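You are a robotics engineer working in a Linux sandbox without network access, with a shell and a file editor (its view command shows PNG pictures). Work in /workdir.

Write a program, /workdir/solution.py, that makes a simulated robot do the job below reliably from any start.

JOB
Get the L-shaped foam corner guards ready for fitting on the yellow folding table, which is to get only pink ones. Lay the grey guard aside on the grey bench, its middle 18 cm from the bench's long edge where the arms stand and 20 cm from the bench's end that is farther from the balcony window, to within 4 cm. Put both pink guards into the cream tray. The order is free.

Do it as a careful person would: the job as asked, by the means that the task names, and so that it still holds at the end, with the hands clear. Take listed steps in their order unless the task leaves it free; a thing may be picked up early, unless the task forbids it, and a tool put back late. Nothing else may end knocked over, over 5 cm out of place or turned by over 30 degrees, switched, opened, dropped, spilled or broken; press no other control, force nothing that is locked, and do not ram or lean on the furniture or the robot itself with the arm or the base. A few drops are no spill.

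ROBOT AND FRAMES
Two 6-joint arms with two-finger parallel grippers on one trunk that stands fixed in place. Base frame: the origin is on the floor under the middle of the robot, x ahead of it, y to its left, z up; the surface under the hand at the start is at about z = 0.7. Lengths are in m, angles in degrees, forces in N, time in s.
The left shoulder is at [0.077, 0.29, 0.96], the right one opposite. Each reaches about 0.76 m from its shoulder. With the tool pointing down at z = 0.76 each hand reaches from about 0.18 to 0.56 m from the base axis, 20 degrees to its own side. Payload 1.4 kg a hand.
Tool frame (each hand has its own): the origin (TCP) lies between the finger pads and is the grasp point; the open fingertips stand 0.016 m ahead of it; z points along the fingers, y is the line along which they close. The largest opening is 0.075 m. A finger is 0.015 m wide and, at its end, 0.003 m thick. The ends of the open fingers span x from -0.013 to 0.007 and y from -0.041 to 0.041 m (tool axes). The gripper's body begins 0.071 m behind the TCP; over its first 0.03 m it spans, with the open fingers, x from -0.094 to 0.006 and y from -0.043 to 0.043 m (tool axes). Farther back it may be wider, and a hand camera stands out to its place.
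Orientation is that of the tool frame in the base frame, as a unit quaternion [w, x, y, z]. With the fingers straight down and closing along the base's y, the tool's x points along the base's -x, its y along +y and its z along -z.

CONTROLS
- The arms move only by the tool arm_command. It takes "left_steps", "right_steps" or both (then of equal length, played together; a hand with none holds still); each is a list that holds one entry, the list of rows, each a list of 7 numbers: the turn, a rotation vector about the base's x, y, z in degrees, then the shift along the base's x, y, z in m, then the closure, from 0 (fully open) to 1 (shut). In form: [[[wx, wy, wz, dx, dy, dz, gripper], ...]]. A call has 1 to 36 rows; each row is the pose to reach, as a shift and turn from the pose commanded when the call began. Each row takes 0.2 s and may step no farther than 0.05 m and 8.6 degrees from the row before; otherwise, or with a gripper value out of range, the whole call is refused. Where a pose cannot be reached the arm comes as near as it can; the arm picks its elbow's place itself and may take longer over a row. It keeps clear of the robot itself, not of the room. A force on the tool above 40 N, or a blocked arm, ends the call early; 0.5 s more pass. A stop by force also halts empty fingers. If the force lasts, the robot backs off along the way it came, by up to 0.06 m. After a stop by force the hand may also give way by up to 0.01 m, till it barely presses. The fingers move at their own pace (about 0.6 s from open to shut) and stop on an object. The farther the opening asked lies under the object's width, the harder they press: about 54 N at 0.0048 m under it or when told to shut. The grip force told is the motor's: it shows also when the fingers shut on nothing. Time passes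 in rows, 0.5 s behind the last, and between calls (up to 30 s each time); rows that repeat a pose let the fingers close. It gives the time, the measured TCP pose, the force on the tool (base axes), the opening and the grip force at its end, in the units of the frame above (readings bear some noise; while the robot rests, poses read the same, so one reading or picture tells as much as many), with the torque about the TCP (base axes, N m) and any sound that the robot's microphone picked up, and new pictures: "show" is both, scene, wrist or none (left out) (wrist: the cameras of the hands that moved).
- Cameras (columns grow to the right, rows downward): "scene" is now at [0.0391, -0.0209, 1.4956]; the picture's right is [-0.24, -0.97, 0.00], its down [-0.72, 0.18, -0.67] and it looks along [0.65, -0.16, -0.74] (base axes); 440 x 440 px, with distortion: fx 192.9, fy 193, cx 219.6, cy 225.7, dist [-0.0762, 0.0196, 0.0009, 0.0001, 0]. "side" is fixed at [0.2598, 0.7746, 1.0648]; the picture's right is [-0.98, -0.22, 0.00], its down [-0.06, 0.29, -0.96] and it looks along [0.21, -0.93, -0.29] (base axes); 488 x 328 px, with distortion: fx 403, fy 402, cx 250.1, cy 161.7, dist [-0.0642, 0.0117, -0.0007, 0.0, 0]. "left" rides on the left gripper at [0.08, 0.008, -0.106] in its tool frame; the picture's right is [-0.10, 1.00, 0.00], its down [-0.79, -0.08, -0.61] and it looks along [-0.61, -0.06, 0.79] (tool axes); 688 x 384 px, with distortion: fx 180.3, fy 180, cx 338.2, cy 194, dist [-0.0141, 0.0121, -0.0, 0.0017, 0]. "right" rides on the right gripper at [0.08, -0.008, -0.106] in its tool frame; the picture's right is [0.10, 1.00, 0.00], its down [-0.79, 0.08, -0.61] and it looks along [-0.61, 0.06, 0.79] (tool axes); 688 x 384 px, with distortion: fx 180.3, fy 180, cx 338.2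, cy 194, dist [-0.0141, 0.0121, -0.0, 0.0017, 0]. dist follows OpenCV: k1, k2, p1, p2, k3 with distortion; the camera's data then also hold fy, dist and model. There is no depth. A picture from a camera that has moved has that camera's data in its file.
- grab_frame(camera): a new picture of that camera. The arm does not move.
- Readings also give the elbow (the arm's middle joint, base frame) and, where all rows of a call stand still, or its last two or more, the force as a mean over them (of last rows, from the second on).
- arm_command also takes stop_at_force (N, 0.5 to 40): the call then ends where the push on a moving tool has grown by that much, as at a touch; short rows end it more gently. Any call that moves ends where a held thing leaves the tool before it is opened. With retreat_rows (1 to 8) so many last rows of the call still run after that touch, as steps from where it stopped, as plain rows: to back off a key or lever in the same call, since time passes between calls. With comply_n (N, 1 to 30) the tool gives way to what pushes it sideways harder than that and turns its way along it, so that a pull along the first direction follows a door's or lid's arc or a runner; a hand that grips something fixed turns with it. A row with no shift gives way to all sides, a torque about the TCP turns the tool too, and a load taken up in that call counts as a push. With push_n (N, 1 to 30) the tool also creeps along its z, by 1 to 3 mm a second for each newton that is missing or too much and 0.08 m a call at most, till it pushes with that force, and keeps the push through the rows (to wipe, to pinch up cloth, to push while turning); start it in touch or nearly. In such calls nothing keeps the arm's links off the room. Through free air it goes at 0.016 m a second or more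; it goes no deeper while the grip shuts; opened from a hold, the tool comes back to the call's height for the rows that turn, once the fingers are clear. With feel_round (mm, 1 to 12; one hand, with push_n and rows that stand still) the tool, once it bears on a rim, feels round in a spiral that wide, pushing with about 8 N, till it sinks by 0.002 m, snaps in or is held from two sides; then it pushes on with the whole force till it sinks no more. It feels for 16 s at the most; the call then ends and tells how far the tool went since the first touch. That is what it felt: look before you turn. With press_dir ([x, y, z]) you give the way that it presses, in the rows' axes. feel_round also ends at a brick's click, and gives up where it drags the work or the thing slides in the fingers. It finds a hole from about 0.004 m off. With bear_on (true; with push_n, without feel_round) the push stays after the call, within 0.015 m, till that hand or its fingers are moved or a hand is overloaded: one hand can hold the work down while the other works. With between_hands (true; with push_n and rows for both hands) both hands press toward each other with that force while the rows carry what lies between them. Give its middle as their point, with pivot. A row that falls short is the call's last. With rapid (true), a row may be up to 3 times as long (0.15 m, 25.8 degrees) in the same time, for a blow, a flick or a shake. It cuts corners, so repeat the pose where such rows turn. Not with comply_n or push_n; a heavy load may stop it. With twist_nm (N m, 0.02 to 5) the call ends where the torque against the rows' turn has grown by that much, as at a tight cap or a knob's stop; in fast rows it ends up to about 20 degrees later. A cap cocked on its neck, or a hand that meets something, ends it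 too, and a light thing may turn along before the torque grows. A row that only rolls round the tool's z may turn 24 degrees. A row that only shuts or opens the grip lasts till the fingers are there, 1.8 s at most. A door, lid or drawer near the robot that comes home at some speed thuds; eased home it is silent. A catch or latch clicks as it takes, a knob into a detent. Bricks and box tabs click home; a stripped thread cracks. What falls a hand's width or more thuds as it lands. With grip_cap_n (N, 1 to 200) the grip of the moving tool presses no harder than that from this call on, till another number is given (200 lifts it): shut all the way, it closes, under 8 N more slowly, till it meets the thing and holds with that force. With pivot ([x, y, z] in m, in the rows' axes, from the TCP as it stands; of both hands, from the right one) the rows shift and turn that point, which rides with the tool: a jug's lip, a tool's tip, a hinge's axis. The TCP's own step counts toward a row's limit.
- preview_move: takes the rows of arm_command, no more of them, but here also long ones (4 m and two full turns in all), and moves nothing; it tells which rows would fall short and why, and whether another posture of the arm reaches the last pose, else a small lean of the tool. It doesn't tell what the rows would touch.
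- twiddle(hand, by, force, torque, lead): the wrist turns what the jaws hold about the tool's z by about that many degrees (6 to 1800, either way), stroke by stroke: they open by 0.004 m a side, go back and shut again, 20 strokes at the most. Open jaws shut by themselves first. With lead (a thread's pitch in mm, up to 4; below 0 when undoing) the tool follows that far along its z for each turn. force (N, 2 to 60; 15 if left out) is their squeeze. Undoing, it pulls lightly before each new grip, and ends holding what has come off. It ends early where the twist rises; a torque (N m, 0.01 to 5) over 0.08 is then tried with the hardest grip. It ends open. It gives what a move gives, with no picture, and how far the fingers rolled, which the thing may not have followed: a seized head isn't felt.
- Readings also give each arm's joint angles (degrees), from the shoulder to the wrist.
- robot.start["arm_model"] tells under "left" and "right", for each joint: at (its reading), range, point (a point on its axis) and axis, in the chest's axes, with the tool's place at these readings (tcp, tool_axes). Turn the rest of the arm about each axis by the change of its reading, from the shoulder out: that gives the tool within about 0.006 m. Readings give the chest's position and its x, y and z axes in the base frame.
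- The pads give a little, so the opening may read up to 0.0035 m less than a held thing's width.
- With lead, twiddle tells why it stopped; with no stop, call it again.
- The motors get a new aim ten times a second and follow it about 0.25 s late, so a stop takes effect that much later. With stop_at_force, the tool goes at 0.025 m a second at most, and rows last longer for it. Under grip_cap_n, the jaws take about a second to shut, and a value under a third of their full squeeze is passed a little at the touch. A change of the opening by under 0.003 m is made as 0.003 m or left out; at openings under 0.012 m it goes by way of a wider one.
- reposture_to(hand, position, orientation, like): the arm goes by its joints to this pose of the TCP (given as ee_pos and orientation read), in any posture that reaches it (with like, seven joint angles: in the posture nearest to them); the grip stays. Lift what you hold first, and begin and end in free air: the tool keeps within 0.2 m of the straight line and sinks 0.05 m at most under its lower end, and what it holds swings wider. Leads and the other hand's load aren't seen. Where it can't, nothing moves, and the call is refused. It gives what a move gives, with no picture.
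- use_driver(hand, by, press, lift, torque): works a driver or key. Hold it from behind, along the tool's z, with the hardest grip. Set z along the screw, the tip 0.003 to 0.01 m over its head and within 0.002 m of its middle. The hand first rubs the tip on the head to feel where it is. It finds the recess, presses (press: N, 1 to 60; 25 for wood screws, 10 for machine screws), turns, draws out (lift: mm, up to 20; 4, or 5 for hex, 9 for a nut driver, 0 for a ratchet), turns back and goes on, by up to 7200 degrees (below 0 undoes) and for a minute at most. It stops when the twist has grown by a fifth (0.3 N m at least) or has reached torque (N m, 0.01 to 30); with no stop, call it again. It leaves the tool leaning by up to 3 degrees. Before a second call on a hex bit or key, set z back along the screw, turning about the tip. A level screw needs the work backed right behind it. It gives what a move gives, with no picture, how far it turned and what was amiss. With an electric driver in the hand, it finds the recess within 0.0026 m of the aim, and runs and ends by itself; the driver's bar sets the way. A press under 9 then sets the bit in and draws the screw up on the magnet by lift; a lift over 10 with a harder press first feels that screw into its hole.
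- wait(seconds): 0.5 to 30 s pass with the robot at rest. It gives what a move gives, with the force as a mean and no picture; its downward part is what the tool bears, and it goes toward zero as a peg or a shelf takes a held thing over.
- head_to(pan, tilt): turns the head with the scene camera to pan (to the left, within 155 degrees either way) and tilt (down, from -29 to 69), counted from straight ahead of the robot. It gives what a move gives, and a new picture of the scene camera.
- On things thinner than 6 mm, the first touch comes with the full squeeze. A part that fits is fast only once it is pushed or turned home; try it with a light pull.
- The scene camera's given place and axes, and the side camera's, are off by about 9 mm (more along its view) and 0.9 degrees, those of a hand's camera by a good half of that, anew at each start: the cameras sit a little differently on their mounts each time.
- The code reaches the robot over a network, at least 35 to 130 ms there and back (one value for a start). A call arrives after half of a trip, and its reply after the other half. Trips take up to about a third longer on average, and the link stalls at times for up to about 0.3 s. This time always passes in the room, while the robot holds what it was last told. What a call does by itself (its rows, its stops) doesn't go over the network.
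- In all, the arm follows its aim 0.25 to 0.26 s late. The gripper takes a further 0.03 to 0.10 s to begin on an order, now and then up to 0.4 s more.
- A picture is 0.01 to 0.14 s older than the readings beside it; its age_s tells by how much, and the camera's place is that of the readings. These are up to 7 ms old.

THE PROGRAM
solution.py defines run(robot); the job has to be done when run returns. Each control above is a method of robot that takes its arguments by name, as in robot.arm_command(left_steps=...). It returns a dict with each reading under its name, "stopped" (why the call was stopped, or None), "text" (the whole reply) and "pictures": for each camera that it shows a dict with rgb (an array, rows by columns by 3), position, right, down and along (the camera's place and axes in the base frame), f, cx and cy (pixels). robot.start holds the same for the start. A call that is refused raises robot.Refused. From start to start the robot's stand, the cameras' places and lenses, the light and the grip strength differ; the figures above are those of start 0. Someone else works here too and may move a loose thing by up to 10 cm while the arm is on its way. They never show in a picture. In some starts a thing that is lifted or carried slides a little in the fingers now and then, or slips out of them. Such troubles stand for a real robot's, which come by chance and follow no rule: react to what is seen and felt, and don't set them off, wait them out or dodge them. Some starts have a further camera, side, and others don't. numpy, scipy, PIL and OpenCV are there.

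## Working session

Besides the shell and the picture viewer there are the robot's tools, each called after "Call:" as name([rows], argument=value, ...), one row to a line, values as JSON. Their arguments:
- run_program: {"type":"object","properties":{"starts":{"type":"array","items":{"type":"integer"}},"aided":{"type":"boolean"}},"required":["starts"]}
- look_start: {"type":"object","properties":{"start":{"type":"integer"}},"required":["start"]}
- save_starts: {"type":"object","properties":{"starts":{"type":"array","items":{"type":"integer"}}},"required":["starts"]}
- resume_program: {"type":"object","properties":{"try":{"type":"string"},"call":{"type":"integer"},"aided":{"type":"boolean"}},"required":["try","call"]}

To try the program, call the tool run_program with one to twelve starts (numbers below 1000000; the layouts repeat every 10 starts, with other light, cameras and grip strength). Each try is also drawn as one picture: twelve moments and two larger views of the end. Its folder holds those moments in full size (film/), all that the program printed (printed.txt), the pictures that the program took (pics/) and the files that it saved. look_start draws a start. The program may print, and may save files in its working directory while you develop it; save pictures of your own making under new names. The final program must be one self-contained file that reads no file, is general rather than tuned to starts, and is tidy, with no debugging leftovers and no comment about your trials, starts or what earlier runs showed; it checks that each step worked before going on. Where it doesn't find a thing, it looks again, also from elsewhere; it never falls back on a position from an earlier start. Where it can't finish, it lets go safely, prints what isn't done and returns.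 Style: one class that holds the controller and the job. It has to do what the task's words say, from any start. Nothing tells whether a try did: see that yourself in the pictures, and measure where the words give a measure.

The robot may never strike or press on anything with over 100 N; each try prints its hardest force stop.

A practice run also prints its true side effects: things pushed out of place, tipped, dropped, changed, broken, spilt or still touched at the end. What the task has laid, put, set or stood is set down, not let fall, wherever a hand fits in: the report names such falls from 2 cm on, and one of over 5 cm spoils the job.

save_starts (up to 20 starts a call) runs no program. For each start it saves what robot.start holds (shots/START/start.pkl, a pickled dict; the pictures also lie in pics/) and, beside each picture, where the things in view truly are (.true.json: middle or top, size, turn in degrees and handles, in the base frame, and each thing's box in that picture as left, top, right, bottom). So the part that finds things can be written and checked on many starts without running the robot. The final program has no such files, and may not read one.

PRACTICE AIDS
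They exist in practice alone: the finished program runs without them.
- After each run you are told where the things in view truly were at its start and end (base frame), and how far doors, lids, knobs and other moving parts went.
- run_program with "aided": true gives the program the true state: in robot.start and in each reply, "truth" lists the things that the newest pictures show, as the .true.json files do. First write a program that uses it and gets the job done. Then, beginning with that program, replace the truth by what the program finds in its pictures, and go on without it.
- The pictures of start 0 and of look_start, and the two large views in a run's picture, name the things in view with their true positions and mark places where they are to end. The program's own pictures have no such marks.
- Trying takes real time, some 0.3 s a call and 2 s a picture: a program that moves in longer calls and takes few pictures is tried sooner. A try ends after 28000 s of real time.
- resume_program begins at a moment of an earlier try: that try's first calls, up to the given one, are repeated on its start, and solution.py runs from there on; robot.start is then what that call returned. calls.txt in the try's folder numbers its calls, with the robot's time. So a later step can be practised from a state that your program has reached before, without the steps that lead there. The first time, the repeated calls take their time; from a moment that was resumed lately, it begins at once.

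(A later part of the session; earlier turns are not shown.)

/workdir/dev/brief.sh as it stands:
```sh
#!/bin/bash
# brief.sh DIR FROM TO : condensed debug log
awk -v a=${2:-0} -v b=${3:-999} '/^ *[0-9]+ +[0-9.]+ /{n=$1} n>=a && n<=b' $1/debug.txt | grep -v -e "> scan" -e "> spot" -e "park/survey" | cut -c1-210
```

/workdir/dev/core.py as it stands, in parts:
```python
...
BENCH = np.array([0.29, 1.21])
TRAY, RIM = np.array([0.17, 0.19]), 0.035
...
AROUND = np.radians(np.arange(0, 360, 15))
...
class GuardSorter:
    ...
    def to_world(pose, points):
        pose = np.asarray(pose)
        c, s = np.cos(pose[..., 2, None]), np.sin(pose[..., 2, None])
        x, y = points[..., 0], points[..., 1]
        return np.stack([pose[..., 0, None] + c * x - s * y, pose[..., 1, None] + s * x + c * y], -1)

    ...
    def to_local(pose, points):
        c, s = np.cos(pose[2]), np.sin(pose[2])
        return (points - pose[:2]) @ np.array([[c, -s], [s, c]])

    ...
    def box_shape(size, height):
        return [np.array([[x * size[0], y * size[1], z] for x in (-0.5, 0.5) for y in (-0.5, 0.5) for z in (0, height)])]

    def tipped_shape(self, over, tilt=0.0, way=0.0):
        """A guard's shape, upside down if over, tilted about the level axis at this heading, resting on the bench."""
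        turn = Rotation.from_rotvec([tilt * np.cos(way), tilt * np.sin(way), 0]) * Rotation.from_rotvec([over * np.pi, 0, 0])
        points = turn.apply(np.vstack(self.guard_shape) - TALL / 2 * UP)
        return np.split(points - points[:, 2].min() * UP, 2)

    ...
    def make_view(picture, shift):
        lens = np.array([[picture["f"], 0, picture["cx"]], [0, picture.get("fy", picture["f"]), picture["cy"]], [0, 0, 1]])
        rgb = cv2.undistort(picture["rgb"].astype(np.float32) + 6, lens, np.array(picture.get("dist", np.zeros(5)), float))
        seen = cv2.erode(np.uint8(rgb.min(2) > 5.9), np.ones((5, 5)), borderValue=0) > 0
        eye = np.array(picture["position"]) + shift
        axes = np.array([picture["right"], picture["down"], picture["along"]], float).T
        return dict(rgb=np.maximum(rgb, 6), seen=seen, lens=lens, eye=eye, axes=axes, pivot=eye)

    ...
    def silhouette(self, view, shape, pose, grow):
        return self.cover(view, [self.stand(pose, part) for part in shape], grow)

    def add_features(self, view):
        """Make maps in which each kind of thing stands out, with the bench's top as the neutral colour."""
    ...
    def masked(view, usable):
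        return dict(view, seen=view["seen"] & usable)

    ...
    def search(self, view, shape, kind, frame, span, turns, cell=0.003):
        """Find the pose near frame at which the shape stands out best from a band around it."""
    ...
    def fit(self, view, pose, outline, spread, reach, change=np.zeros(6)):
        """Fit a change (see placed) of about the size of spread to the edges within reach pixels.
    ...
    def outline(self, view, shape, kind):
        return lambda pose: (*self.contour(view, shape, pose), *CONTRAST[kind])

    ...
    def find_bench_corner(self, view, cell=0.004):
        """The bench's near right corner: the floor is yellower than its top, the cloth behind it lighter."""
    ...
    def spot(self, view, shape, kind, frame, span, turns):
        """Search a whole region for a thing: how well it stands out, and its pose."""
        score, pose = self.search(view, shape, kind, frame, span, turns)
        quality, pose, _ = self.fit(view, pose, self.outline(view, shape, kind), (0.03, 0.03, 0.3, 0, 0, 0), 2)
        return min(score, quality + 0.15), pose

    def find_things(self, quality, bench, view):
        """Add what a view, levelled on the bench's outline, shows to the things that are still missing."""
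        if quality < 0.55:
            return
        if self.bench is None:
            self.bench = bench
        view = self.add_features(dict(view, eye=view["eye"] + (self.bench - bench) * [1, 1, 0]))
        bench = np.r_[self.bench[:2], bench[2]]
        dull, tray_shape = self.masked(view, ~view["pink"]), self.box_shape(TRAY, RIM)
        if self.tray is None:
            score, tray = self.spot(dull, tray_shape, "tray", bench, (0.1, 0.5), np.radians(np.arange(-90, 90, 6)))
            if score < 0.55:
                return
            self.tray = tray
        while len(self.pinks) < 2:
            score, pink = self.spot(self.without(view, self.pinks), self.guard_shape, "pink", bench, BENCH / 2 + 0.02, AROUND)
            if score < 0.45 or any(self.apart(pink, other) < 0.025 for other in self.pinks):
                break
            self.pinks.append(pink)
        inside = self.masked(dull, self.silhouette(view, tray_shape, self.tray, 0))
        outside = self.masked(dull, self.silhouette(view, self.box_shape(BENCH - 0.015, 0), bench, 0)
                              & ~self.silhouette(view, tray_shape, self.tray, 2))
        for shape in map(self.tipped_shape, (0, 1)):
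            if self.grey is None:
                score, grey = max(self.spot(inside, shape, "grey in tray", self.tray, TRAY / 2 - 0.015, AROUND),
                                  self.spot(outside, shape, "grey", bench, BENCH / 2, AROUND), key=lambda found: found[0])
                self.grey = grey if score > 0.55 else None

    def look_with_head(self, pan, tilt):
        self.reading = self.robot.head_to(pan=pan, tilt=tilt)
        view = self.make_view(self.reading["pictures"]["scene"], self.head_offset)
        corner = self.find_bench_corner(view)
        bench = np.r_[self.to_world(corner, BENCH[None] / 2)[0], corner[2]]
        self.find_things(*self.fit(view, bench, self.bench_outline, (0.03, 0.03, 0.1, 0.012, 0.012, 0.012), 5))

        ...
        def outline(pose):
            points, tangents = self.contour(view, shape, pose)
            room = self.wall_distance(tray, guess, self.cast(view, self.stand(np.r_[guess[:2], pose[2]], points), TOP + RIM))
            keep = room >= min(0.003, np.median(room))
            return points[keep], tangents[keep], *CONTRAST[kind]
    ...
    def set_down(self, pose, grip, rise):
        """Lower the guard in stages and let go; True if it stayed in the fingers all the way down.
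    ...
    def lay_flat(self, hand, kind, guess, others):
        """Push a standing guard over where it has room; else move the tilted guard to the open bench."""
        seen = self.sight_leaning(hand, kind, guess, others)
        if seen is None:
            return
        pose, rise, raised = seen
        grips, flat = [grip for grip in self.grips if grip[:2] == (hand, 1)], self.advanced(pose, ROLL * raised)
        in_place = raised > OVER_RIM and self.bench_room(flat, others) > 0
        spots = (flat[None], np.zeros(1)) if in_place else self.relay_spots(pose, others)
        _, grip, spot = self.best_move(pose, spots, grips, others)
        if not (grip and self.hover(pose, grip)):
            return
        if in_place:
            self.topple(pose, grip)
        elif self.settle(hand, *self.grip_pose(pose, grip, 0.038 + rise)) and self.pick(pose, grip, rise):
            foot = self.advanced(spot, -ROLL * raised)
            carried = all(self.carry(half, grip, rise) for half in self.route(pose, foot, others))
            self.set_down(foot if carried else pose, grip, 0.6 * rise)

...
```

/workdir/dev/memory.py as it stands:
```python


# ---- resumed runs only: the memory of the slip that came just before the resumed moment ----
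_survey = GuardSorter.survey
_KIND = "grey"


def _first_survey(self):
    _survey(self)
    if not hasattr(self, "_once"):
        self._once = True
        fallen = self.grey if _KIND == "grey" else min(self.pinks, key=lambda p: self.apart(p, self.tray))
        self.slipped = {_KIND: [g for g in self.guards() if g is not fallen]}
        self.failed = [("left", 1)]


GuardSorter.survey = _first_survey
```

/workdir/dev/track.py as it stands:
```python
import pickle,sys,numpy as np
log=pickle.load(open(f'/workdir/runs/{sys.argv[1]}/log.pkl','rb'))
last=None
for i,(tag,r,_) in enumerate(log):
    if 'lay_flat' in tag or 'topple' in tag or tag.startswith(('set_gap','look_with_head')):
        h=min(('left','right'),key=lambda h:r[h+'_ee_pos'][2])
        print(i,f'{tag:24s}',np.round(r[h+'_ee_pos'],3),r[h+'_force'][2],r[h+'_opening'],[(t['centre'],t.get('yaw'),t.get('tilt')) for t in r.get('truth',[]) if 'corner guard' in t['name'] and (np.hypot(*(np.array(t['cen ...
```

```bash
cd /workdir && for r in 062 063; do python dev/track.py ${r}_start432630 | cut -c1-170; grep -e sight_leaning runs/${r}_start432630/debug.txt; done
```

```text
3 look_with_head/survey    [0.221 0.549 0.95 ] -0.1 0.0749 [([0.511, -0.313, 0.727], -147.0, 135)] 
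7 hover/lay_flat           [ 0.439 -0.32   0.837] -2.3 0.0666 [([0.511, -0.313, 0.727], -147.0, 135)] 
8 hover/lay_flat           [ 0.468 -0.321  0.805] 1.3 0.0666 [([0.511, -0.313, 0.727], -147.0, 135)] 
9 topple/lay_flat          [ 0.533 -0.352  0.811] 0.5 0.0234 [([0.511, -0.313, 0.727], -147.0, 135)] 
10 topple/lay_flat          [ 0.528 -0.352  0.789] 1.3 0.0144 [([0.511, -0.313, 0.727], -147.0, 135)] 
11 topple/lay_flat          [ 0.528 -0.353  0.772] 0.9 0.0144 [([0.511, -0.313, 0.727], -147.0, 135)] 
12 topple/lay_flat          [ 0.527 -0.352  0.764] 2.0 0.0144 [([0.511, -0.313, 0.727], -147.0, 135)] 
13 topple/lay_flat          [ 0.499 -0.331  0.753] -1.4 0.0144 [([0.486, -0.279, 0.717], 175.0, 90)] 
14 topple/lay_flat          [ 0.496 -0.312  0.766] -2.0 0.0144 [([0.486, -0.279, 0.717], 175.0, 90)] 
15 topple/lay_flat          [ 0.469 -0.294  0.765] -1.8 0.0144 [([0.486, -0.279, 0.717], 175.0, 90)] 
19 look_with_head/survey    [ 0.214 -0.549  0.946] -1.0 0.0662 [] 
25 set_gap/pick             [ 0.508 -0.272  0.711] 0.3 0.0282 [([0.485, -0.278, 0.718], 175.0, 89)] 
30 set_gap/let_go           [ 0.504 -0.294  0.715] 1.5 0.0458 [([0.48, -0.301, 0.717], 176.0, 90)] 
34 look_with_head/survey    [ 0.217 -0.55   0.949] -1.1 0.0659 [] 
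39 look_with_head/survey    [0.221 0.547 0.948] -1.7 0.0659 [] 
45 set_gap/pick             [0.502 0.086 0.728] 2.2 0.0269 [([0.493, 0.12, 0.718], -92.0, 91)] 
51 set_gap/let_go           [ 0.474 -0.064  0.731] 2.8 0.0458 [([0.458, -0.031, 0.719], -48.0, 90)] 
55 look_with_head/survey    [ 0.217 -0.551  0.95 ] -0.8 0.0659 [] 
61 set_gap/pick             [0.524 0.255 0.727] 1.9 0.0275 [([0.513, 0.281, 0.717], -92.0, 90)] 
66 set_gap/let_go           [ 0.447 -0.15   0.73 ] 2.3 0.0458 [([0.458, -0.104, 0.719], -119.0, 90)] 
70 look_with_head/survey    [0.222 0.549 0.95 ] -0.6 0.0659 [] 
      > sight_leaning guess [0.5146 -0.3280 4.1] -> ([0.5215 -0.3307 88.5], 0.031, 0.036)
3 look_with_head/survey    [ 0.218 -0.547  0.949] -1.3 0.0659 [([0.511, -0.318, 0.727], -163.0, 135)] 
7 hover/lay_flat           [ 0.443 -0.279  0.844] -0.6 0.0659 [([0.511, -0.318, 0.727], -163.0, 135)] 
8 hover/lay_flat           [ 0.469 -0.275  0.807] 1.1 0.0659 [([0.511, -0.318, 0.727], -163.0, 135)] 
9 topple/lay_flat          [ 0.509 -0.311  0.813] -0.5 0.0419 [([0.511, -0.318, 0.727], -163.0, 135)] 
10 topple/lay_flat          [ 0.508 -0.311  0.786] 1.1 0.024 [([0.511, -0.318, 0.727], -163.0, 135)] 
11 topple/lay_flat          [ 0.509 -0.312  0.774] 1.5 0.0122 [([0.511, -0.318, 0.727], -164.0, 135)] 
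12 topple/lay_flat          [ 0.509 -0.312  0.766] 1.7 0.0122 [([0.51, -0.318, 0.727], -166.0, 136)] 
13 topple/lay_flat          [ 0.488 -0.286  0.751] -2.1 0.0122 [([0.496, -0.3, 0.727], -173.0, 127)] 
14 topple/lay_flat          [ 0.482 -0.262  0.763] -1.8 0.0122 [([0.484, -0.282, 0.717], 179.0, 90)] 
15 topple/lay_flat          [ 0.477 -0.239  0.769] -0.9 0.0122 [([0.484, -0.282, 0.717], 179.0, 90)] 
19 look_with_head/survey    [0.221 0.549 0.95 ] 0.4 0.0749 [] 
24 set_gap/pick             [ 0.513 -0.274  0.717] 1.5 0.0272 [([0.485, -0.283, 0.72], 178.0, 82)] 
29 set_gap/let_go           [ 0.502 -0.293  0.716] 2.9 0.0461 [([0.475, -0.306, 0.717], 177.0, 90)] 
33 look_with_head/survey    [0.221 0.549 0.95 ] 0.2 0.0749 [] 
38 look_with_head/survey    [0.221 0.55  0.95 ] -2.0 0.0659 [] 
43 set_gap/pick             [0.51  0.085 0.734] 1.4 0.0278 [([0.495, 0.123, 0.719], -89.0, 93)] 
45 set_gap/let_go           [0.495 0.044 0.787] -0.7 0.0461 [([0.508, 0.091, 0.717], -97.0, 90)] 
49 look_with_head/survey    [0.222 0.547 0.948] -1.6 0.0662 [] 
55 set_gap/pick             [0.524 0.108 0.724] 0.5 0.0272 [([0.507, 0.091, 0.717], -95.0, 90)] 
60 set_gap/let_go           [ 0.473 -0.047  0.73 ] 1.4 0.0461 [([0.449, -0.043, 0.719], -135.0, 90)] 
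64 look_with_head/survey    [0.22  0.549 0.949] -1.1 0.0662 [] 
70 set_gap/pick             [0.524 0.307 0.724] 0.1 0.0272 [([0.512, 0.28, 0.717], -88.0, 90)] 
75 set_gap/let_go           [0.448 0.141 0.731] 2.1 0.0461 [([0.44, 0.127, 0.717], -93.0, 90)] 
79 look_with_head/survey    [0.218 0.545 0.949] -1.7 0.0662 [] 
84 set_gap/pick             [0.456 0.148 0.725] 2.7 0.0275 [([0.439, 0.129, 0.718], -85.0, 92)] 
87 set_gap/let_go           [ 0.518 -0.038  0.781] 0.4 0.0461 [([0.485, -0.008, 0.729], -166.0, 133)] 
91 look_with_head/survey    [ 0.22  -0.547  0.948] -2.0 0.0662 [([0.485, -0.008, 0.729], -166.0, 133)] 
95 hover/lay_flat           [ 0.435 -0.041  0.84 ] -1.0 0.0662 [([0.445, -0.047, 0.719], -144.0, 90), ([0.485, -0.008, 0.729], -166.0, 133)] 
96 hover/lay_flat           [ 0.458 -0.024  0.809] 0.5 0.0662 [([0.445, -0.047, 0.719], -144.0, 90), ([0.485, -0.008, 0.729], -166.0, 133)] 
97 lay_flat/transfer        [ 0.478 -0.012  0.798] -0.4 0.0662 [([0.445, -0.047, 0.719], -144.0, 90), ([0.485, -0.008, 0.729], -166.0, 133)] 
98 pick/lay_flat            [ 0.476 -0.014  0.76 ] 2.0 0.0662 [([0.445, -0.047, 0.719], -144.0, 90), ([0.485, -0.008, 0.729], -166.0, 133)] 
99 set_gap/pick             [ 0.476 -0.014  0.759] 0.5 0.0278 [([0.444, -0.049, 0.719], -146.0, 90), ([0.482, -0.009, 0.73], -164.0, 138)] 
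100 carry/lay_flat           [ 0.474 -0.015  0.815] -0.9 0.0243 [([0.441, -0.054, 0.719], -147.0, 90), ([0.479, -0.01, 0.785], -162.0, 136)] 
101 carry/lay_flat           [0.435 0.114 0.805] 1.5 0.0243 [([0.437, 0.122, 0.774], -151.0, 137)] 
102 set_down/lay_flat        [0.425 0.104 0.772] 1.0 0.0243 [([0.427, 0.112, 0.741], -152.0, 136)] 
103 set_down/lay_flat        [0.428 0.11  0.756] 4.1 0.0243 [([0.43, 0.116, 0.727], -155.0, 136)] 
104 set_down/lay_flat        [0.429 0.115 0.753] 8.5 0.0246 [([0.43, 0.12, 0.727], -162.0, 135)] 
105 set_gap/let_go           [0.431 0.112 0.734] 1.3 0.0464 [([0.417, 0.161, 0.717], 156.0, 90)] 
109 look_with_head/survey    [ 0.221 -0.547  0.949] -1.6 0.0666 [] 
115 set_gap/pick             [0.398 0.18  0.724] -0.7 0.0298 [([0.417, 0.16, 0.718], 156.0, 88)] 
121 set_gap/let_go           [ 0.483 -0.122  0.729] 4.1 0.0461 [([0.51, -0.134, 0.719], 151.0, 90)] 
125 look_with_head/survey    [0.218 0.544 0.947] -1.6 0.0659 [] 
      > sight_leaning guess [0.5106 -0.3262 216.1] -> ([0.5084 -0.2894 70.6], 0.029, 0.033)
      > sight_leaning guess [0.4940 -0.0279 311.1] -> ([0.4629 0.0109 -129.7], 0.033, 0.036)
```

```bash
cd /workdir && dev/brief.sh runs/062_start432630 19 39 | grep -v -e "truth corner" -e "guard tray"; dev/brief.sh runs/063_start432630 19 39 | grep -v -e "truth corner" -e "guard tray"
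```

```text
 19   94.0 head_to {'pan': -8, 'tilt': 55}
      truth spare corner guard [0.486, -0.279, 0.717] 265.0 90
      > survey bench [0.4556 0.0901 -0.1] tray [0.4826 -0.0886 -0.9] grey [0.4985 -0.2931 89.4] pinks ([0.5054 0.2739 0.4], [0.4860 0.1150 0.8]) offset [0. 0. 0.]
      > next_move (grey, [0.4985 -0.2931 89.4], (right, -1, 0, 25), [0.4900 -0.3150 89.9])
 20  101.8 hover/transfer        right  [ 0.4668 -0.2874  0.8447] [-2.5, -0.1, 0.7] 0.0662 0.0 
 21  102.9 hover/transfer        right  [ 0.4962 -0.2856  0.8048] [-3.5, -0.4, 1.1] 0.0662 0.1 
      > sight_guard guess [0.4985 -0.2931 89.4] -> ([0.4850 -0.2811 88.4], -0.009)
 22  105.3 close_in/transfer     right  [ 0.5129 -0.2713  0.7558] [-2.7, -0.4, 1.1] 0.0662 0.1 
      > sight_guard guess [0.4850 -0.2811 88.4] -> ([0.4855 -0.2818 88.1], -0.010)
 23  107.5 pick/transfer         right  [ 0.5156 -0.2715  0.7168] [0.5, 0.3, 1.4] 0.0662 0.1 
 24  108.4 pick/transfer         right  [ 0.5073 -0.2716  0.7116] [1.9, 0.2, -0.1] 0.0662 0.0 
 25  112.3 set_gap/pick          right  [ 0.5083 -0.2716  0.7112] [0.4, -0.5, 0.3] 0.0282 4.2 
      > pick True aim [ 0.511  -0.272   0.7151]
 26  113.6 carry/transfer        right  [ 0.5054 -0.2721  0.7431] [5.6, 0.2, -3.2] 0.0259 3.7 
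 27  114.5 carry/transfer        right  [ 0.4961 -0.2942  0.7444] [4.2, 0.0, -1.3] 0.025 5.3 
 28  115.7 set_down/transfer     right  [ 0.5005 -0.2949  0.7257] [-3.0, -0.6, 2.2] 0.025 5.0 
 29  116.6 set_down/transfer     right  [ 0.5031 -0.2947  0.7149] [-3.9, 0.3, 1.8] 0.025 5.2 
 30  118.0 set_gap/let_go        right  [ 0.5043 -0.2939  0.7147] [-2.8, 0.2, 1.5] 0.0458 0.1 
      > transfer slipped False
 34  126.5 head_to {'pan': -8, 'tilt': 55}
      truth spare corner guard [0.48, -0.301, 0.717] 266.0 90
      > survey bench [0.4415 0.1024 -0.1] tray [0.4684 -0.0762 -1.0] grey [0.4647 -0.2983 69.0] pinks ([0.4908 0.2857 0.9], [0.4723 0.1269 2.5]) offset [-14.  12.   0.]
      > next_move (pink, [0.4723 0.1269 2.5], (left, -1, 0, 25), [0.4291 -0.0355 44.0])
 35  136.7 calibrate/transfer    left   [0.3903 0.1013 0.8997] [-3.3, 3.0, -1.0] 0.0659 0.0 
      > calibrate [-2.7 -0.4  7.2]
 36  139.1 hover/transfer        left   [0.4368 0.1226 0.8461] [-2.0, 0.3, -0.2] 0.0659 0.1 
 37  140.3 hover/transfer        left   [0.4647 0.1119 0.8057] [-5.4, 1.5, 1.8] 0.0659 0.0 
      > sight_guard guess [0.4723 0.1269 2.5] -> ([0.4956 0.1135 -0.4], 0.007)
      > transfer slipped False
 39  146.0 head_to {'pan': -8, 'tilt': 55}
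      truth spare corner guard [0.48, -0.301, 0.717] 266.0 90
      > survey bench [0.4648 0.0886 -0.1] tray [0.4920 -0.0895 -1.0] grey [0.4879 -0.3117 68.5] pinks ([0.5152 0.2728 1.5], [0.4950 0.1134 0.9]) offset [10. -1.  0.]
      > next_move (pink, [0.4950 0.1134 0.9], (left, -1, 0, 30), [0.4527 -0.0488 44.0])
 19  145.7 head_to {'pan': -8, 'tilt': 55}
      truth spare corner guard [0.484, -0.282, 0.717] 269.0 90
      > survey bench [0.4552 0.0902 -0.1] tray [0.4824 -0.0879 -0.8] grey [0.4942 -0.2971 91.2] pinks ([0.4853 0.1142 0.2], [0.5046 0.2734 0.0]) offset [0. 0. 0.]
      > next_move (grey, [0.4942 -0.2971 91.2], (right, -1, 0, 25), [0.4895 -0.3149 89.9])
 20  153.5 hover/transfer        right  [ 0.4666 -0.2913  0.8485] [-3.7, 0.6, -0.3] 0.0662 0.0 
 21  154.6 hover/transfer        right  [ 0.4978 -0.2918  0.8085] [-3.3, -0.9, 0.9] 0.0662 0.1 
      > sight_guard guess [0.4942 -0.2971 91.2] -> ([0.4816 -0.2837 92.2], -0.009)
 22  157.2 close_in/transfer     right  [ 0.5088 -0.2705  0.755 ] [0.1, 0.5, 0.2] 0.0662 0.0 
      > sight_guard guess [0.4816 -0.2837 92.2] -> ([0.4838 -0.2854 91.8], -0.009)
 23  159.3 pick/transfer         right  [ 0.5104 -0.2736  0.717 ] [-2.7, 1.0, 1.3] 0.0662 0.1 
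 24  163.3 set_gap/pick          right  [ 0.5129 -0.2737  0.7169] [0.6, 0.6, 1.5] 0.0272 9.2 
      > pick True aim [ 0.5087 -0.274   0.7156]
 25  164.5 carry/transfer        right  [ 0.5066 -0.2755  0.7439] [-0.5, 1.3, -4.4] 0.0253 5.2 
 26  165.4 carry/transfer        right  [ 0.5049 -0.2949  0.7484] [1.3, 1.4, -1.1] 0.024 5.7 
 27  166.6 set_down/transfer     right  [ 0.5091 -0.2939  0.7337] [-0.1, 0.0, 2.6] 0.024 4.8 
 28  167.8 set_down/transfer     right  [ 0.5028 -0.2926  0.7166] [0.7, 0.1, 3.0] 0.024 4.5 
 29  169.1 set_gap/let_go        right  [ 0.5022 -0.2929  0.7159] [0.1, -0.1, 2.9] 0.0461 0.2 
      > transfer slipped False
 33  177.8 head_to {'pan': -8, 'tilt': 55}
      truth spare corner guard [0.475, -0.305, 0.717] 267.0 90
      > survey bench [0.4426 0.1035 -0.1] tray [0.4699 -0.0750 -0.8] grey [0.4531 -0.3040 82.6] pinks ([0.4732 0.1279 1.9], [0.4911 0.2864 -0.1]) offset [-13.  13.   0.]
      > next_move (pink, [0.4732 0.1279 1.9], (left, -1, 0, 25), [0.4304 -0.0344 44.2])
 34  188.2 calibrate/transfer    left   [0.3887 0.1004 0.8994] [-3.5, 2.5, -0.2] 0.0659 0.1 
      > calibrate [-2.9 -0.6  7.4]
 35  190.7 hover/transfer        left   [0.4376 0.1242 0.8477] [-3.9, 0.5, 0.1] 0.0659 0.0 
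 36  191.9 hover/transfer        left   [0.4633 0.1139 0.808 ] [-4.7, 0.7, 0.6] 0.0659 0.0 
      > sight_guard guess [0.4732 0.1279 1.9] -> ([0.4963 0.1125 -0.3], 0.007)
      > transfer slipped False
 38  197.8 head_to {'pan': -8, 'tilt': 55}
      truth spare corner guard [0.475, -0.305, 0.717] 267.0 90
      > survey bench [0.4657 0.0876 -0.1] tray [0.4930 -0.0902 -0.8] grey [0.4762 -0.3208 78.5] pinks ([0.4957 0.1122 1.5], [0.5145 0.2708 -0.4]) offset [10. -2.  0.]
      > next_move (pink, [0.4957 0.1122 1.5], (left, -1, 0, 30), [0.4536 -0.0497 44.2])
 39  208.8 hover/transfer        left   [0.4609 0.1097 0.8479] [-1.5, 1.6, 0.2] 0.0659 0.0 
```

```bash
cd /workdir && cat dev/t46.py | head -50; ls -d runs/*/log.pkl | wc -l; du -sh runs
```

```text
import sys, glob, numpy as np, json
sys.path.insert(0,'/workdir/dev')
from t45 import *
from multiprocessing import Pool
import cv2; cv2.setNumThreads(1)
def one(d):
    fs=[f for f in sorted(glob.glob(d+'/pics/*_scene.png'))[1:] if json.load(open(f[:-4]+'.json'))['along'][2]<-0.5]
    res=[]
    for f in (fs[0],fs[-1]):
        s=sorter(); q,out=level(s,f)
        res.append([s.spot(out,s.tipped_shape(o),'grey',s.bench,BENCH/2,AROUND)[0] for o in (0,1)])
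    return d,res
if __name__=='__main__':
    ds=sorted(glob.glob('runs/04[1278]_*')+glob.glob('runs/049_*')+glob.glob('runs/050_*'))
    with Pool(4) as p: r=p.map(one,ds)
    a=np.array([x[1] for x in r])
    print(len(a))
    print('no grey, upright',np.sort(a[:,0,0])[-8:].round(2),'flipped',np.sort(a[:,0,1])[-8:].round(2))
    print('grey, upright',np.sort(a[:,1,0])[:8].round(2),'flipped',np.sort(a[:,1,1])[:8].round(2))
206
6.5G	runs
```

```bash
cd /workdir && cat > dev/t52.py <<'E'
import sys, glob, pickle, types, numpy as np
sys.path.insert(0,'/workdir/dev')
from core import *
import cv2; cv2.setNumThreads(1)
from multiprocessing import Pool
start=pickle.load(open('/workdir/shots/0/start.pkl','rb'))
def one(d):
    try: log=pickle.load(open(d+'/log.pkl','rb'))
    except Exception: return []
    out=[]; last=None
    for tag,r,_ in log:
        p=r.get('pictures',{}).get('scene')
        if p is None or 'truth' not in r or p['along'][2]>-0.6 or 'head' not in tag: continue
        T={t['name']:t for t in r['truth']}
        g,b=T.get('spare corner guard'),T.get('grey bench')
        if not g or not b or g.get('tilt')!=90 or g['centre'][2]>0.7178: continue
        key=(tuple(g['centre']),g['yaw'])
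        if key==last: continue
        last=key
        s=GuardSorter(types.SimpleNamespace(start=start))
        view=s.make_view(p,0); corner=s.find_bench_corner(view)
        bench=np.r_[s.to_world(corner,BENCH[None]/2)[0],corner[2]]
        q,bench,view=s.fit(view,bench,s.bench_outline,(0.03,0.03,0.1,0.012,0.012,0.012),5)
        if q<0.55: continue
        s.bench=bench; view=s.add_features(view)
        view=s.masked(view,~view['pink']&s.silhouette(view,s.box_shape(BENCH-0.015,0),bench,0))
        true=np.array(g['centre'][:2])-np.array(b.get('top',b.get('centre'))[:2])
        frame=np.r_[s.to_world(bench,true[None])[0],bench[2]]
        row=[d.split('/')[-1],(g['yaw']+90)%360]
        for o in (0,1):
            shape=s.tipped_shape(o)
            sc,pose0=s.search(view,shape,'grey',frame,(0.05,0.05),AROUND)
            qq,pose,_=s.fit(view,pose0,s.outline(view,shape,'grey'),(0.03,0.03,0.3,0,0,0),2)
            row+=[sc,qq,*(s.to_local(bench,pose[None,:2])[0]-true)*1000,np.degrees(pose[2])%360]
        out.append(row)
    return out
if __name__=='__main__':
    ds=sorted(glob.glob('runs/0*'))
    with Pool(2) as p: rows=[r for rs in p.map(one,ds,1) for r in rs]
    pickle.dump(rows,open('/tmp/rows.pkl','wb'))
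    for r in sorted(rows,key=lambda r:(r[1]+30)%360):
        if not (r[1]<20 or r[1]>340) or np.hypot(r[4],r[5])>12: print(r[0],r[1],' | '.join('s%.2f q%.2f %5.0f %5.0f turn %4.0f'%tuple(r[2+5*o:7+5*o]) for o in (0,1)))
    a=np.array([r[1:] for r in rows]); print(len(a),a[:,3:5].mean(0),a[:,3:5].std(0),a[:,8:10].mean(0),a[:,8:10].std(0))
E
time python dev/t52.py
```

```text
multiprocessing.pool.RemoteTraceback: 
"""
Traceback (most recent call last):
  File "/workdir/dev/t52.py", line 11, in one
    for tag,r,_ in log:
        ^^^^^^^
ValueError: not enough values to unpack (expected 3, got 2)
"""

The above exception was the direct cause of the following exception:

Traceback (most recent call last):
  File "/workdir/dev/t52.py", line 39, in <module>
    with Pool(2) as p: rows=[r for rs in p.map(one,ds,1) for r in rs]
                                         ~~~~~^^^^^^^^^^
ValueError: not enough values to unpack (expected 3, got 2)

real	0m30.147s
user	0m32.616s
sys	0m4.227s
```

```bash
cd /workdir && sed -i 's/for tag,r,_ in log:/for tag,r,*_ in log:/' dev/t52.py && time python dev/t52.py
```

```text
003_start0 339.0 s0.73 q0.60     2    -2 turn  338 | s0.70 q0.71     9     3 turn  340
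042_start204 22.0 s0.75 q0.70     1    -7 turn   22 | s0.71 q0.72     3    -8 turn   24
015_start5 26.0 s0.77 q0.65     2    -1 turn   26 | s0.68 q0.50     3     8 turn   29
039_start207 57.0 s0.65 q0.74    11    -3 turn  236 | s0.60 q0.68    -1    -3 turn  236
039_start207 59.0 s0.64 q0.58     6    -4 turn  237 | s0.59 q0.70    -2    -3 turn  239
014_start5 92.0 s0.51 q0.50   -49    44 turn   88 | s0.51 q0.38    31    -7 turn  269
061_start432630 249.0 s0.60 q0.55    -3     3 turn   77 | s0.64 q0.76    -1     7 turn   70
061_start432630 256.0 s0.62 q0.49    24     1 turn   82 | s0.62 q0.56    -2     8 turn   79
016_start5 263.0 s0.74 q0.87     2     1 turn  264 | s0.74 q0.70     0     2 turn  262
061_start432630 265.0 s0.68 q0.54     2    -4 turn   80 | s0.71 q0.75    -1     6 turn   88
062_start432630 265.0 s0.67 q0.51    -0     3 turn   94 | s0.69 q0.77    -1     6 turn   87
062_start432630 266.0 s0.68 q0.58    -0     3 turn   96 | s0.73 q0.73     1     5 turn   89
013_start5 267.0 s0.76 q0.90     1     0 turn  268 | s0.76 q0.74    -0     1 turn  268
017_start5 267.0 s0.76 q0.91     1     2 turn  268 | s0.76 q0.72    -1     3 turn  267
063_start432630 267.0 s0.68 q0.62     1     2 turn   82 | s0.73 q0.78    -1     6 turn   88
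063_start432630 269.0 s0.68 q0.48     2     8 turn   89 | s0.71 q0.73    -1     7 turn   88
039_start204 313.0 s0.72 q0.68     0    -4 turn  311 | s0.74 q0.79    11    -5 turn  313
039_start204 315.0 s0.70 q0.64     1    -4 turn  312 | s0.72 q0.66     9    -3 turn  316
058_start204 315.0 s0.70 q0.66     1    -4 turn  312 | s0.71 q0.68     9    -2 turn  318
78 [1.4973144  0.40287045] [6.51464523 5.76755383] [3.14057522 0.92488538] [3.94538101 3.60547687]
real	0m22.143s
user	0m32.392s
sys	0m1.882s
```

```bash
cd /workdir && python - <<'E'
import pickle,numpy as np
rows=pickle.load(open('/tmp/rows.pkl','rb'))
rows=[r for r in rows if not r[0].startswith('014')]
a=np.array([r[1:] for r in rows])
flipped=np.abs((a[:,10]-a[:,0]+180)%360-180)>90
s0=np.minimum(a[:,1],a[:,2]+.15); s1=np.minimum(a[:,6],a[:,7]+.15)
e0=np.hypot(a[:,3],a[:,4]); e1=np.hypot(a[:,8],a[:,9])
print(len(a),flipped.sum())
for h in (-1,0,0.01,0.02,0.03,1):
    w=s1-h>s0; e=np.where(w,e1,e0)
    print(h,'upright: flipped wins',w[~flipped].sum(),'err',e[~flipped].mean().round(1),np.sort(e[~flipped])[-4:].round(),'| flipped: wins',w[flipped].sum(),np.sort(e[flipped]).round())
E
```

```text
77 9
-1 upright: flipped wins 68 err 4.6 [ 9.  9. 10. 12.] | flipped: wins 9 [3. 4. 5. 6. 6. 6. 7. 7. 8.]
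0 upright: flipped wins 6 err 3.4 [ 8.  9.  9. 12.] | flipped: wins 7 [ 5.  6.  6.  6.  7.  7.  7.  8. 11.]
0.01 upright: flipped wins 4 err 3.4 [ 8.  9.  9. 12.] | flipped: wins 6 [ 5.  6.  6.  6.  7.  7.  7. 11. 24.]
0.02 upright: flipped wins 2 err 3.2 [ 7.  7.  8. 12.] | flipped: wins 6 [ 5.  6.  6.  6.  7.  7.  7. 11. 24.]
0.03 upright: flipped wins 1 err 3.1 [6. 7. 7. 8.] | flipped: wins 5 [ 4.  5.  6.  6.  7.  7.  7. 11. 24.]
1 upright: flipped wins 0 err 3.2 [ 7.  7.  8. 12.] | flipped: wins 0 [ 2.  3.  3.  4.  5.  7.  9. 11. 24.]
```

```bash
cd /workdir && python - <<'E'
s=open('dev/core.py').read()
old=s[s.index('        inside = self.masked(dull, self.silhouette(view, tray_shape'):s.index('    def look_with_head(')]
new='''        if self.grey is None:
            inside = self.masked(dull, self.silhouette(view, tray_shape, self.tray, 0))
            outside = self.masked(dull, self.silhouette(view, self.box_shape(BENCH - 0.015, 0), bench, 0)
                                  & ~self.silhouette(view, tray_shape, self.tray, 2))
            found = [self.spot(outside, self.tipped_shape(over), "grey", bench, BENCH / 2, AROUND) for over in (0, 1)]
            found.append(self.spot(inside, self.guard_shape, "grey in tray", self.tray, TRAY / 2 - 0.015, AROUND))
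            score, grey = max(found, key=lambda option: option[0])
            self.grey = grey if score > 0.55 else None

'''
s=s.replace(old,new)
a='self.set_down(foot if carried else pose, grip, 0.6 * rise)'
assert a in s
s=s.replace(a,'self.set_down(foot if carried else pose, grip, rise - 0.006)')
open('dev/core.py','w').write(s)
E
sed -i "s#glob.glob('runs/04\[1278\]_\*')#glob.glob('runs/048_*')+glob.glob('runs/059_*')+glob.glob('runs/060_*')#" dev/t46.py; time python dev/t46.py
sed -i 's/_KIND = "grey"/_KIND = "pink"/' dev/memory.py; cat dev/core.py dev/wrap.py dev/memory.py > solution.py
```

```text
60
no grey, upright [0.46 0.47 0.47 0.47 0.48 0.48 0.48 0.5 ] flipped [0.47 0.47 0.49 0.49 0.5  0.52 0.52 0.53]
grey, upright [0.51 0.62 0.62 0.63 0.64 0.65 0.65 0.65] flipped [0.62 0.62 0.63 0.63 0.63 0.63 0.63 0.64]
real	0m55.935s
user	1m25.407s
sys	0m1.094s
```

Call:
resume_program(try="runs/041_start145", call=32, aided=true)

```text
start 145: the program ran to its end; ended at 484 s after 133 calls; force stops 0; side effects: guard on the floor; picture: runs/064_start145/film.png
truly, at the start (base frame, m): spare corner guard middle [0.512, -0.13, 0.719], turned -90.0 degrees; grey bench top [0.465, 0.055, 0.7], turned -90.0 degrees; corner guard middle [0.492, 0.07, 0.717], turned -90.0 degrees; guard tray middle [0.49, -0.13, 0.717], turned -90.0 degrees; corner guard middle [0.512, 0.23, 0.717], turned -90.0 degrees
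truly, at the end (base frame, m): spare corner guard middle [0.499, -0.329, 0.717], turned -83.0 degrees; grey bench top [0.465, 0.055, 0.7], turned -90.0 degrees; corner guard middle [0.221, -0.354, 0.017], turned 29.0 degrees; guard tray middle [0.477, -0.13, 0.717], turned -88.0 degrees; corner guard middle [0.45, -0.182, 0.719], turned -130.0 degrees
Not done: a pink guard was not found.
```

Call:
resume_program(try="runs/039_start204", call=57, aided=true)

```text
start 204: the program ran to its end; ended at 413 s after 104 calls; force stops 0; side effects: none; picture: runs/065_start204/film.png
truly, at the start (base frame, m): spare corner guard middle [0.562, -0.08, 0.719], turned -90.0 degrees; grey bench top [0.515, 0.105, 0.7], turned -90.0 degrees; corner guard middle [0.542, 0.12, 0.717], turned -90.0 degrees; guard tray middle [0.54, -0.08, 0.717], turned -90.0 degrees; corner guard middle [0.562, 0.28, 0.717], turned -90.0 degrees
truly, at the end (base frame, m): spare corner guard middle [0.551, -0.3, 0.717], turned -135.0 degrees; grey bench top [0.515, 0.105, 0.7], turned -90.0 degrees; corner guard middle [0.507, 0.01, 0.719], turned -137.0 degrees; guard tray middle [0.537, -0.041, 0.717], turned -86.0 degrees; corner guard middle [0.53, -0.088, 0.719], turned -161.0 degrees
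truly, parts that move: inner table legs turns from 0 (shut) to 60 (open) degrees: -0 at the start, -0 to -0 on the way, -0 at the end
Done: the grey guard lies aside and both pink guards are in the tray.
```

Call:
resume_program(try="runs/041_start205", call=58, aided=true)

```text
start 205: the program ran to its end; ended at 194 s after 24 calls; force stops 0; side effects: none; picture: runs/066_start205/film.png
truly, at the start (base frame, m): spare corner guard middle [0.512, -0.13, 0.719], turned -90.0 degrees; grey bench top [0.465, 0.055, 0.7], turned -90.0 degrees; corner guard middle [0.492, 0.07, 0.717], turned -90.0 degrees; guard tray middle [0.49, -0.13, 0.717], turned -90.0 degrees; corner guard middle [0.512, 0.23, 0.717], turned -90.0 degrees
truly, at the end (base frame, m): spare corner guard middle [0.504, -0.337, 0.717], turned -83.0 degrees; grey bench top [0.465, 0.055, 0.7], turned -90.0 degrees; corner guard middle [0.493, -0.164, 0.719], turned -178.0 degrees; guard tray middle [0.488, -0.128, 0.717], turned -90.0 degrees; corner guard middle [0.53, -0.088, 0.729], turned -95.0 degrees
truly, parts that move: inner table legs turns from 0 (shut) to 60 (open) degrees: -0 at the start, -0 to -0 on the way, -0 at the end
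Done: the grey guard lies aside and both pink guards are in the tray.
```

```bash
cd /workdir && for r in 064_start145 065_start204 066_start205; do echo $r; python dev/track.py $r | cut -c1-190 | head -60; grep -e sight_leaning runs/$r/debug.txt; done
```

```text
064_start145
3 look_with_head/survey    [ 0.22  -0.549  0.949] 0.6 0.0458 [([0.44, -0.086, 0.726], -68.0, 118)] 
15 set_gap/pick             [ 0.445 -0.114  0.743] 0.1 0.0129 [([0.438, -0.085, 0.727], -75.0, 125)] stopped in row 3 (right hand): the held thing left the tool;
16 set_gap/let_go           [ 0.445 -0.114  0.743] -0.2 0.0665 [([0.441, -0.087, 0.724], -89.0, 112)] 
20 look_with_head/survey    [ 0.218 -0.548  0.949] -1.9 0.0665 [([0.441, -0.087, 0.724], -89.0, 111)] 
24 look_with_head/survey    [0.219 0.548 0.952] 0.1 0.0458 [([0.441, -0.087, 0.724], -89.0, 111)] 
32 look_with_head/survey    [0.22  0.551 0.948] -0.6 0.0658 [([0.441, -0.087, 0.724], -89.0, 111)] 
43 set_gap/pick             [ 0.438 -0.123  0.746] 0.7 0.0129 [([0.436, -0.083, 0.727], -75.0, 124)] 
44 set_gap/let_go           [ 0.438 -0.123  0.746] 1.4 0.0658 [([0.433, -0.082, 0.727], -72.0, 120)] 
48 look_with_head/survey    [0.22  0.552 0.949] -0.4 0.0658 [([0.427, -0.083, 0.727], -72.0, 120)] 
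51 hover/lay_flat           [ 0.374 -0.02   0.841] -0.6 0.0658 [([0.427, -0.083, 0.727], -72.0, 120)] 
52 hover/lay_flat           [ 0.394 -0.039  0.809] 0.3 0.0658 [([0.427, -0.083, 0.727], -72.0, 120)] 
53 lay_flat/transfer        [ 0.411 -0.055  0.799] 1.4 0.0658 [([0.427, -0.083, 0.727], -72.0, 120)] 
54 pick/lay_flat            [ 0.411 -0.056  0.764] 1.4 0.0658 [([0.427, -0.083, 0.727], -72.0, 120)] 
55 set_gap/pick             [ 0.41  -0.056  0.761] 0.5 0.0123 [([0.427, -0.099, 0.726], -82.0, 117)] 
56 set_gap/let_go           [ 0.41  -0.055  0.761] 1.0 0.0655 [([0.427, -0.099, 0.726], -82.0, 117)] 
60 look_with_head/survey    [0.221 0.548 0.95 ] -1.3 0.0655 [([0.427, -0.099, 0.726], -82.0, 117)] 
66 set_gap/pick             [0.525 0.256 0.723] 0.8 0.0269 [([0.427, -0.099, 0.726], -82.0, 117), ([0.511, 0.23, 0.719], -90.0, 95)] 
72 set_gap/let_go           [0.442 0.078 0.743] 2.0 0.0458 [([0.427, -0.099, 0.726], -82.0, 117), ([0.449, 0.065, 0.727], -145.0, 133)] 
76 look_with_head/survey    [0.22  0.55  0.949] -1.5 0.0658 [([0.427, -0.099, 0.726], -82.0, 117)] 
83 look_with_head/survey    [0.221 0.551 0.95 ] -0.9 0.0658 [([0.427, -0.099, 0.726], -82.0, 117)] 
87 hover/lay_flat           [ 0.304 -0.229  0.902] -0.7 0.0658 [([0.427, -0.099, 0.726], -82.0, 117)] 
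88 hover/lay_flat           [ 0.327 -0.217  0.864] 1.8 0.0658 [([0.427, -0.099, 0.726], -82.0, 117)] 
89 lay_flat/transfer        [ 0.414 -0.068  0.794] 0.2 0.0658 [([0.427, -0.099, 0.726], -82.0, 117)] 
90 pick/lay_flat            [ 0.415 -0.067  0.756] 1.8 0.0658 [([0.427, -0.099, 0.726], -82.0, 117)] 
91 set_gap/pick             [ 0.416 -0.068  0.756] 1.2 0.0164 [([0.441, -0.092, 0.73], -31.0, 126)] 
92 carry/lay_flat           [ 0.345 -0.202  0.876] 1.4 0.0 [] stopped in row 9 (right hand): the held thing left the tool;
93 set_gap/let_go           [ 0.345 -0.202  0.875] -0.8 0.0455 [] 
95 look_with_head/survey    [ 0.218 -0.55   0.95 ] -1.4 0.0455 [] 
96 look_with_head/survey    [ 0.218 -0.55   0.95 ] -1.4 0.0455 [] 
97 look_with_head/survey    [ 0.218 -0.55   0.95 ] -0.9 0.0455 [] 
98 look_with_head/survey    [ 0.218 -0.55   0.95 ] -2.3 0.0455 [] 
99 look_with_head/survey    [0.221 0.552 0.95 ] -0.2 0.0658 [] 
112 set_gap/pick             [0.442 0.139 0.728] 0.1 0.0276 [([0.419, 0.114, 0.72], 170.0, 82)] 
117 set_gap/let_go           [ 0.458 -0.151  0.726] 2.0 0.0458 [([0.453, -0.183, 0.719], -134.0, 90)] 
121 look_with_head/survey    [0.22 0.55 0.95] -0.6 0.0658 [] 
122 look_with_head/survey    [0.22 0.55 0.95] -0.9 0.0658 [] 
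123 look_with_head/survey    [0.22 0.55 0.95] -0.6 0.0658 [] 
124 look_with_head/survey    [0.22 0.55 0.95] -0.3 0.0658 [] 
125 look_with_head/survey    [0.22 0.55 0.95] -0.9 0.0658 [] 
      > sight_leaning guess [0.4375 -0.0856 180.6] -> None
      > sight_leaning guess [0.4352 -0.0978 191.9] -> ([0.4197 -0.0799 44.8], 0.035, 0.034)
      > sight_leaning guess [0.4375 -0.1034 182.9] -> ([0.4400 -0.0726 106.2], 0.030, 0.025)
065_start204
3 look_with_head/survey    [ 0.22  -0.549  0.951] 0.7 0.0462 [([0.502, 0.081, 0.725], -169.0, 118)] 
7 hover/lay_flat           [0.438 0.102 0.846] 0.9 0.0665 [([0.502, 0.081, 0.725], -169.0, 118)] 
8 hover/lay_flat           [0.46  0.09  0.808] 0.5 0.0665 [([0.502, 0.081, 0.725], -169.0, 118)] 
9 lay_flat/transfer        [0.481 0.07  0.794] -0.1 0.0665 [([0.502, 0.081, 0.725], -169.0, 118)] 
10 pick/lay_flat            [0.48  0.071 0.755] 1.6 0.0665 [([0.502, 0.081, 0.725], -169.0, 118)] 
11 set_gap/pick             [0.478 0.072 0.751] 1.3 0.0278 [([0.497, 0.081, 0.726], -168.0, 121)] 
12 carry/lay_flat           [0.476 0.079 0.808] -2.4 0.0253 [([0.494, 0.086, 0.782], -167.0, 119)] 
13 carry/lay_flat           [0.5   0.184 0.781] -0.1 0.0253 [([0.516, 0.196, 0.756], -157.0, 120)] 
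14 set_down/lay_flat        [0.504 0.178 0.769] 2.9 0.0253 [([0.522, 0.191, 0.745], -157.0, 121)] 
15 set_down/lay_flat        [0.499 0.179 0.749] 2.9 0.0253 [([0.516, 0.192, 0.726], -156.0, 121)] 
16 set_gap/let_go           [0.5   0.179 0.748] 2.9 0.0462 [([0.515, 0.175, 0.717], -150.0, 90)] 
20 look_with_head/survey    [0.222 0.554 0.948] -2.6 0.0662 [] 
26 set_gap/pick             [0.492 0.156 0.718] 0.1 0.0283 [([0.511, 0.176, 0.717], -153.0, 90)] 
32 set_gap/let_go           [ 0.498 -0.016  0.722] 0.5 0.0458 [([0.512, 0.009, 0.719], -133.0, 90)] 
36 look_with_head/survey    [0.225 0.552 0.948] -1.3 0.0658 [] 
42 set_gap/pick             [0.566 0.302 0.716] 0.0 0.0276 [([0.557, 0.281, 0.718], -89.0, 93)] 
48 set_gap/let_go           [0.492 0.127 0.719] 2.2 0.0455 [([0.473, 0.115, 0.727], -144.0, 125)] 
52 look_with_head/survey    [0.223 0.555 0.949] -1.5 0.0655 [([0.461, 0.121, 0.726], -132.0, 132)] 
57 look_with_head/survey    [ 0.22  -0.548  0.948] -0.7 0.0662 [([0.461, 0.121, 0.726], -132.0, 132)] 
60 hover/lay_flat           [0.417 0.155 0.845] 0.7 0.0655 [([0.461, 0.121, 0.726], -132.0, 132)] 
61 hover/lay_flat           [0.443 0.144 0.807] 1.4 0.0655 [([0.461, 0.121, 0.726], -132.0, 132)] 
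62 lay_flat/transfer        [0.461 0.128 0.791] 1.6 0.0655 [([0.461, 0.121, 0.726], -132.0, 132)] 
63 pick/lay_flat            [0.464 0.127 0.754] 0.4 0.0655 [([0.461, 0.121, 0.726], -132.0, 132)] 
64 pick/lay_flat            [0.457 0.13  0.748] -0.6 0.0655 [([0.461, 0.122, 0.727], -130.0, 133)] 
65 set_gap/pick             [0.456 0.13  0.746] 0.4 0.0269 [([0.455, 0.124, 0.727], -112.0, 135)] 
66 carry/lay_flat           [0.458 0.131 0.778] -1.9 0.0251 [([0.457, 0.124, 0.759], -112.0, 135)] 
67 carry/lay_flat           [0.518 0.214 0.79 ] 0.3 0.0251 [([0.52, 0.207, 0.772], -102.0, 135)] 
68 set_down/lay_flat        [0.515 0.21  0.768] 1.3 0.0251 [([0.517, 0.205, 0.749], -101.0, 135)] 
69 set_down/lay_flat        [0.513 0.206 0.746] 1.2 0.0251 [([0.515, 0.201, 0.728], -101.0, 135)] 
70 set_gap/let_go           [0.511 0.206 0.743] 1.3 0.046 [([0.511, 0.201, 0.727], -94.0, 134)] 
74 look_with_head/survey    [0.224 0.553 0.946] -1.4 0.066 [] 
77 hover/lay_flat           [0.439 0.224 0.846] 0.6 0.066 [([0.475, 0.21, 0.717], -61.0, 90)] 
78 hover/lay_flat           [0.466 0.218 0.806] 0.7 0.066 [([0.475, 0.21, 0.717], -61.0, 90)] 
79 topple/lay_flat          [0.5   0.248 0.81 ] 0.2 0.043 [([0.475, 0.21, 0.717], -61.0, 90)] 
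80 topple/lay_flat          [0.496 0.252 0.785] 0.7 0.017 [([0.475, 0.21, 0.717], -61.0, 90)] 
81 topple/lay_flat          [0.497 0.251 0.773] 1.1 0.014 [([0.475, 0.21, 0.717], -61.0, 90)] 
82 topple/lay_flat          [0.497 0.252 0.766] -0.5 0.014 [([0.475, 0.21, 0.717], -61.0, 90)] 
83 topple/lay_flat          [0.485 0.225 0.755] -2.2 0.014 [([0.475, 0.21, 0.717], -61.0, 90)] 
84 topple/lay_flat          [0.481 0.199 0.762] -0.8 0.014 [([0.475, 0.21, 0.717], -61.0, 90)] 
85 topple/lay_flat          [0.477 0.175 0.763] -2.5 0.014 [([0.475, 0.21, 0.717], -61.0, 90)] 
89 look_with_head/survey    [0.223 0.555 0.946] -0.1 0.066 [] 
94 set_gap/pick             [0.484 0.181 0.719] -0.7 0.0274 [([0.481, 0.209, 0.719], -61.0, 85)] 
100 set_gap/let_go           [ 0.498 -0.087  0.72 ] 1.7 0.0465 [([0.53, -0.088, 0.719], -161.0, 90)] 
104 look_with_head/survey    [0.224 0.554 0.948] -2.1 0.0665 [] 
      > sight_leaning guess [0.5064 0.0959 285.7] -> ([0.4795 0.0997 -160.6], 0.029, 0.029)
      > sight_leaning guess [0.4915 0.1624 314.1] -> ([0.4610 0.1557 -158.7], 0.027, 0.036)
      > sight_leaning guess [0.5045 0.2492 208.6] -> ([0.4816 0.2348 -149.3], 0.034, 0.036)
066_start205
3 look_with_head/survey    [0.219 0.549 0.95 ] -1.1 0.0459 [([0.527, -0.088, 0.735], -94.0, 0)] 
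15 set_gap/pick             [ 0.455 -0.11   0.726] 1.9 0.0274 [([0.47, -0.091, 0.72], -139.0, 92), ([0.53, -0.088, 0.729], -95.0, 20)] 
20 set_gap/let_go           [ 0.464 -0.171  0.732] 2.0 0.0459 [([0.493, -0.164, 0.719], -178.0, 90), ([0.53, -0.088, 0.729], -95.0, 20)] 
24 look_with_head/survey    [0.219 0.549 0.95 ] 0.6 0.0459 [([0.53, -0.088, 0.729], -95.0, 20)] 
```

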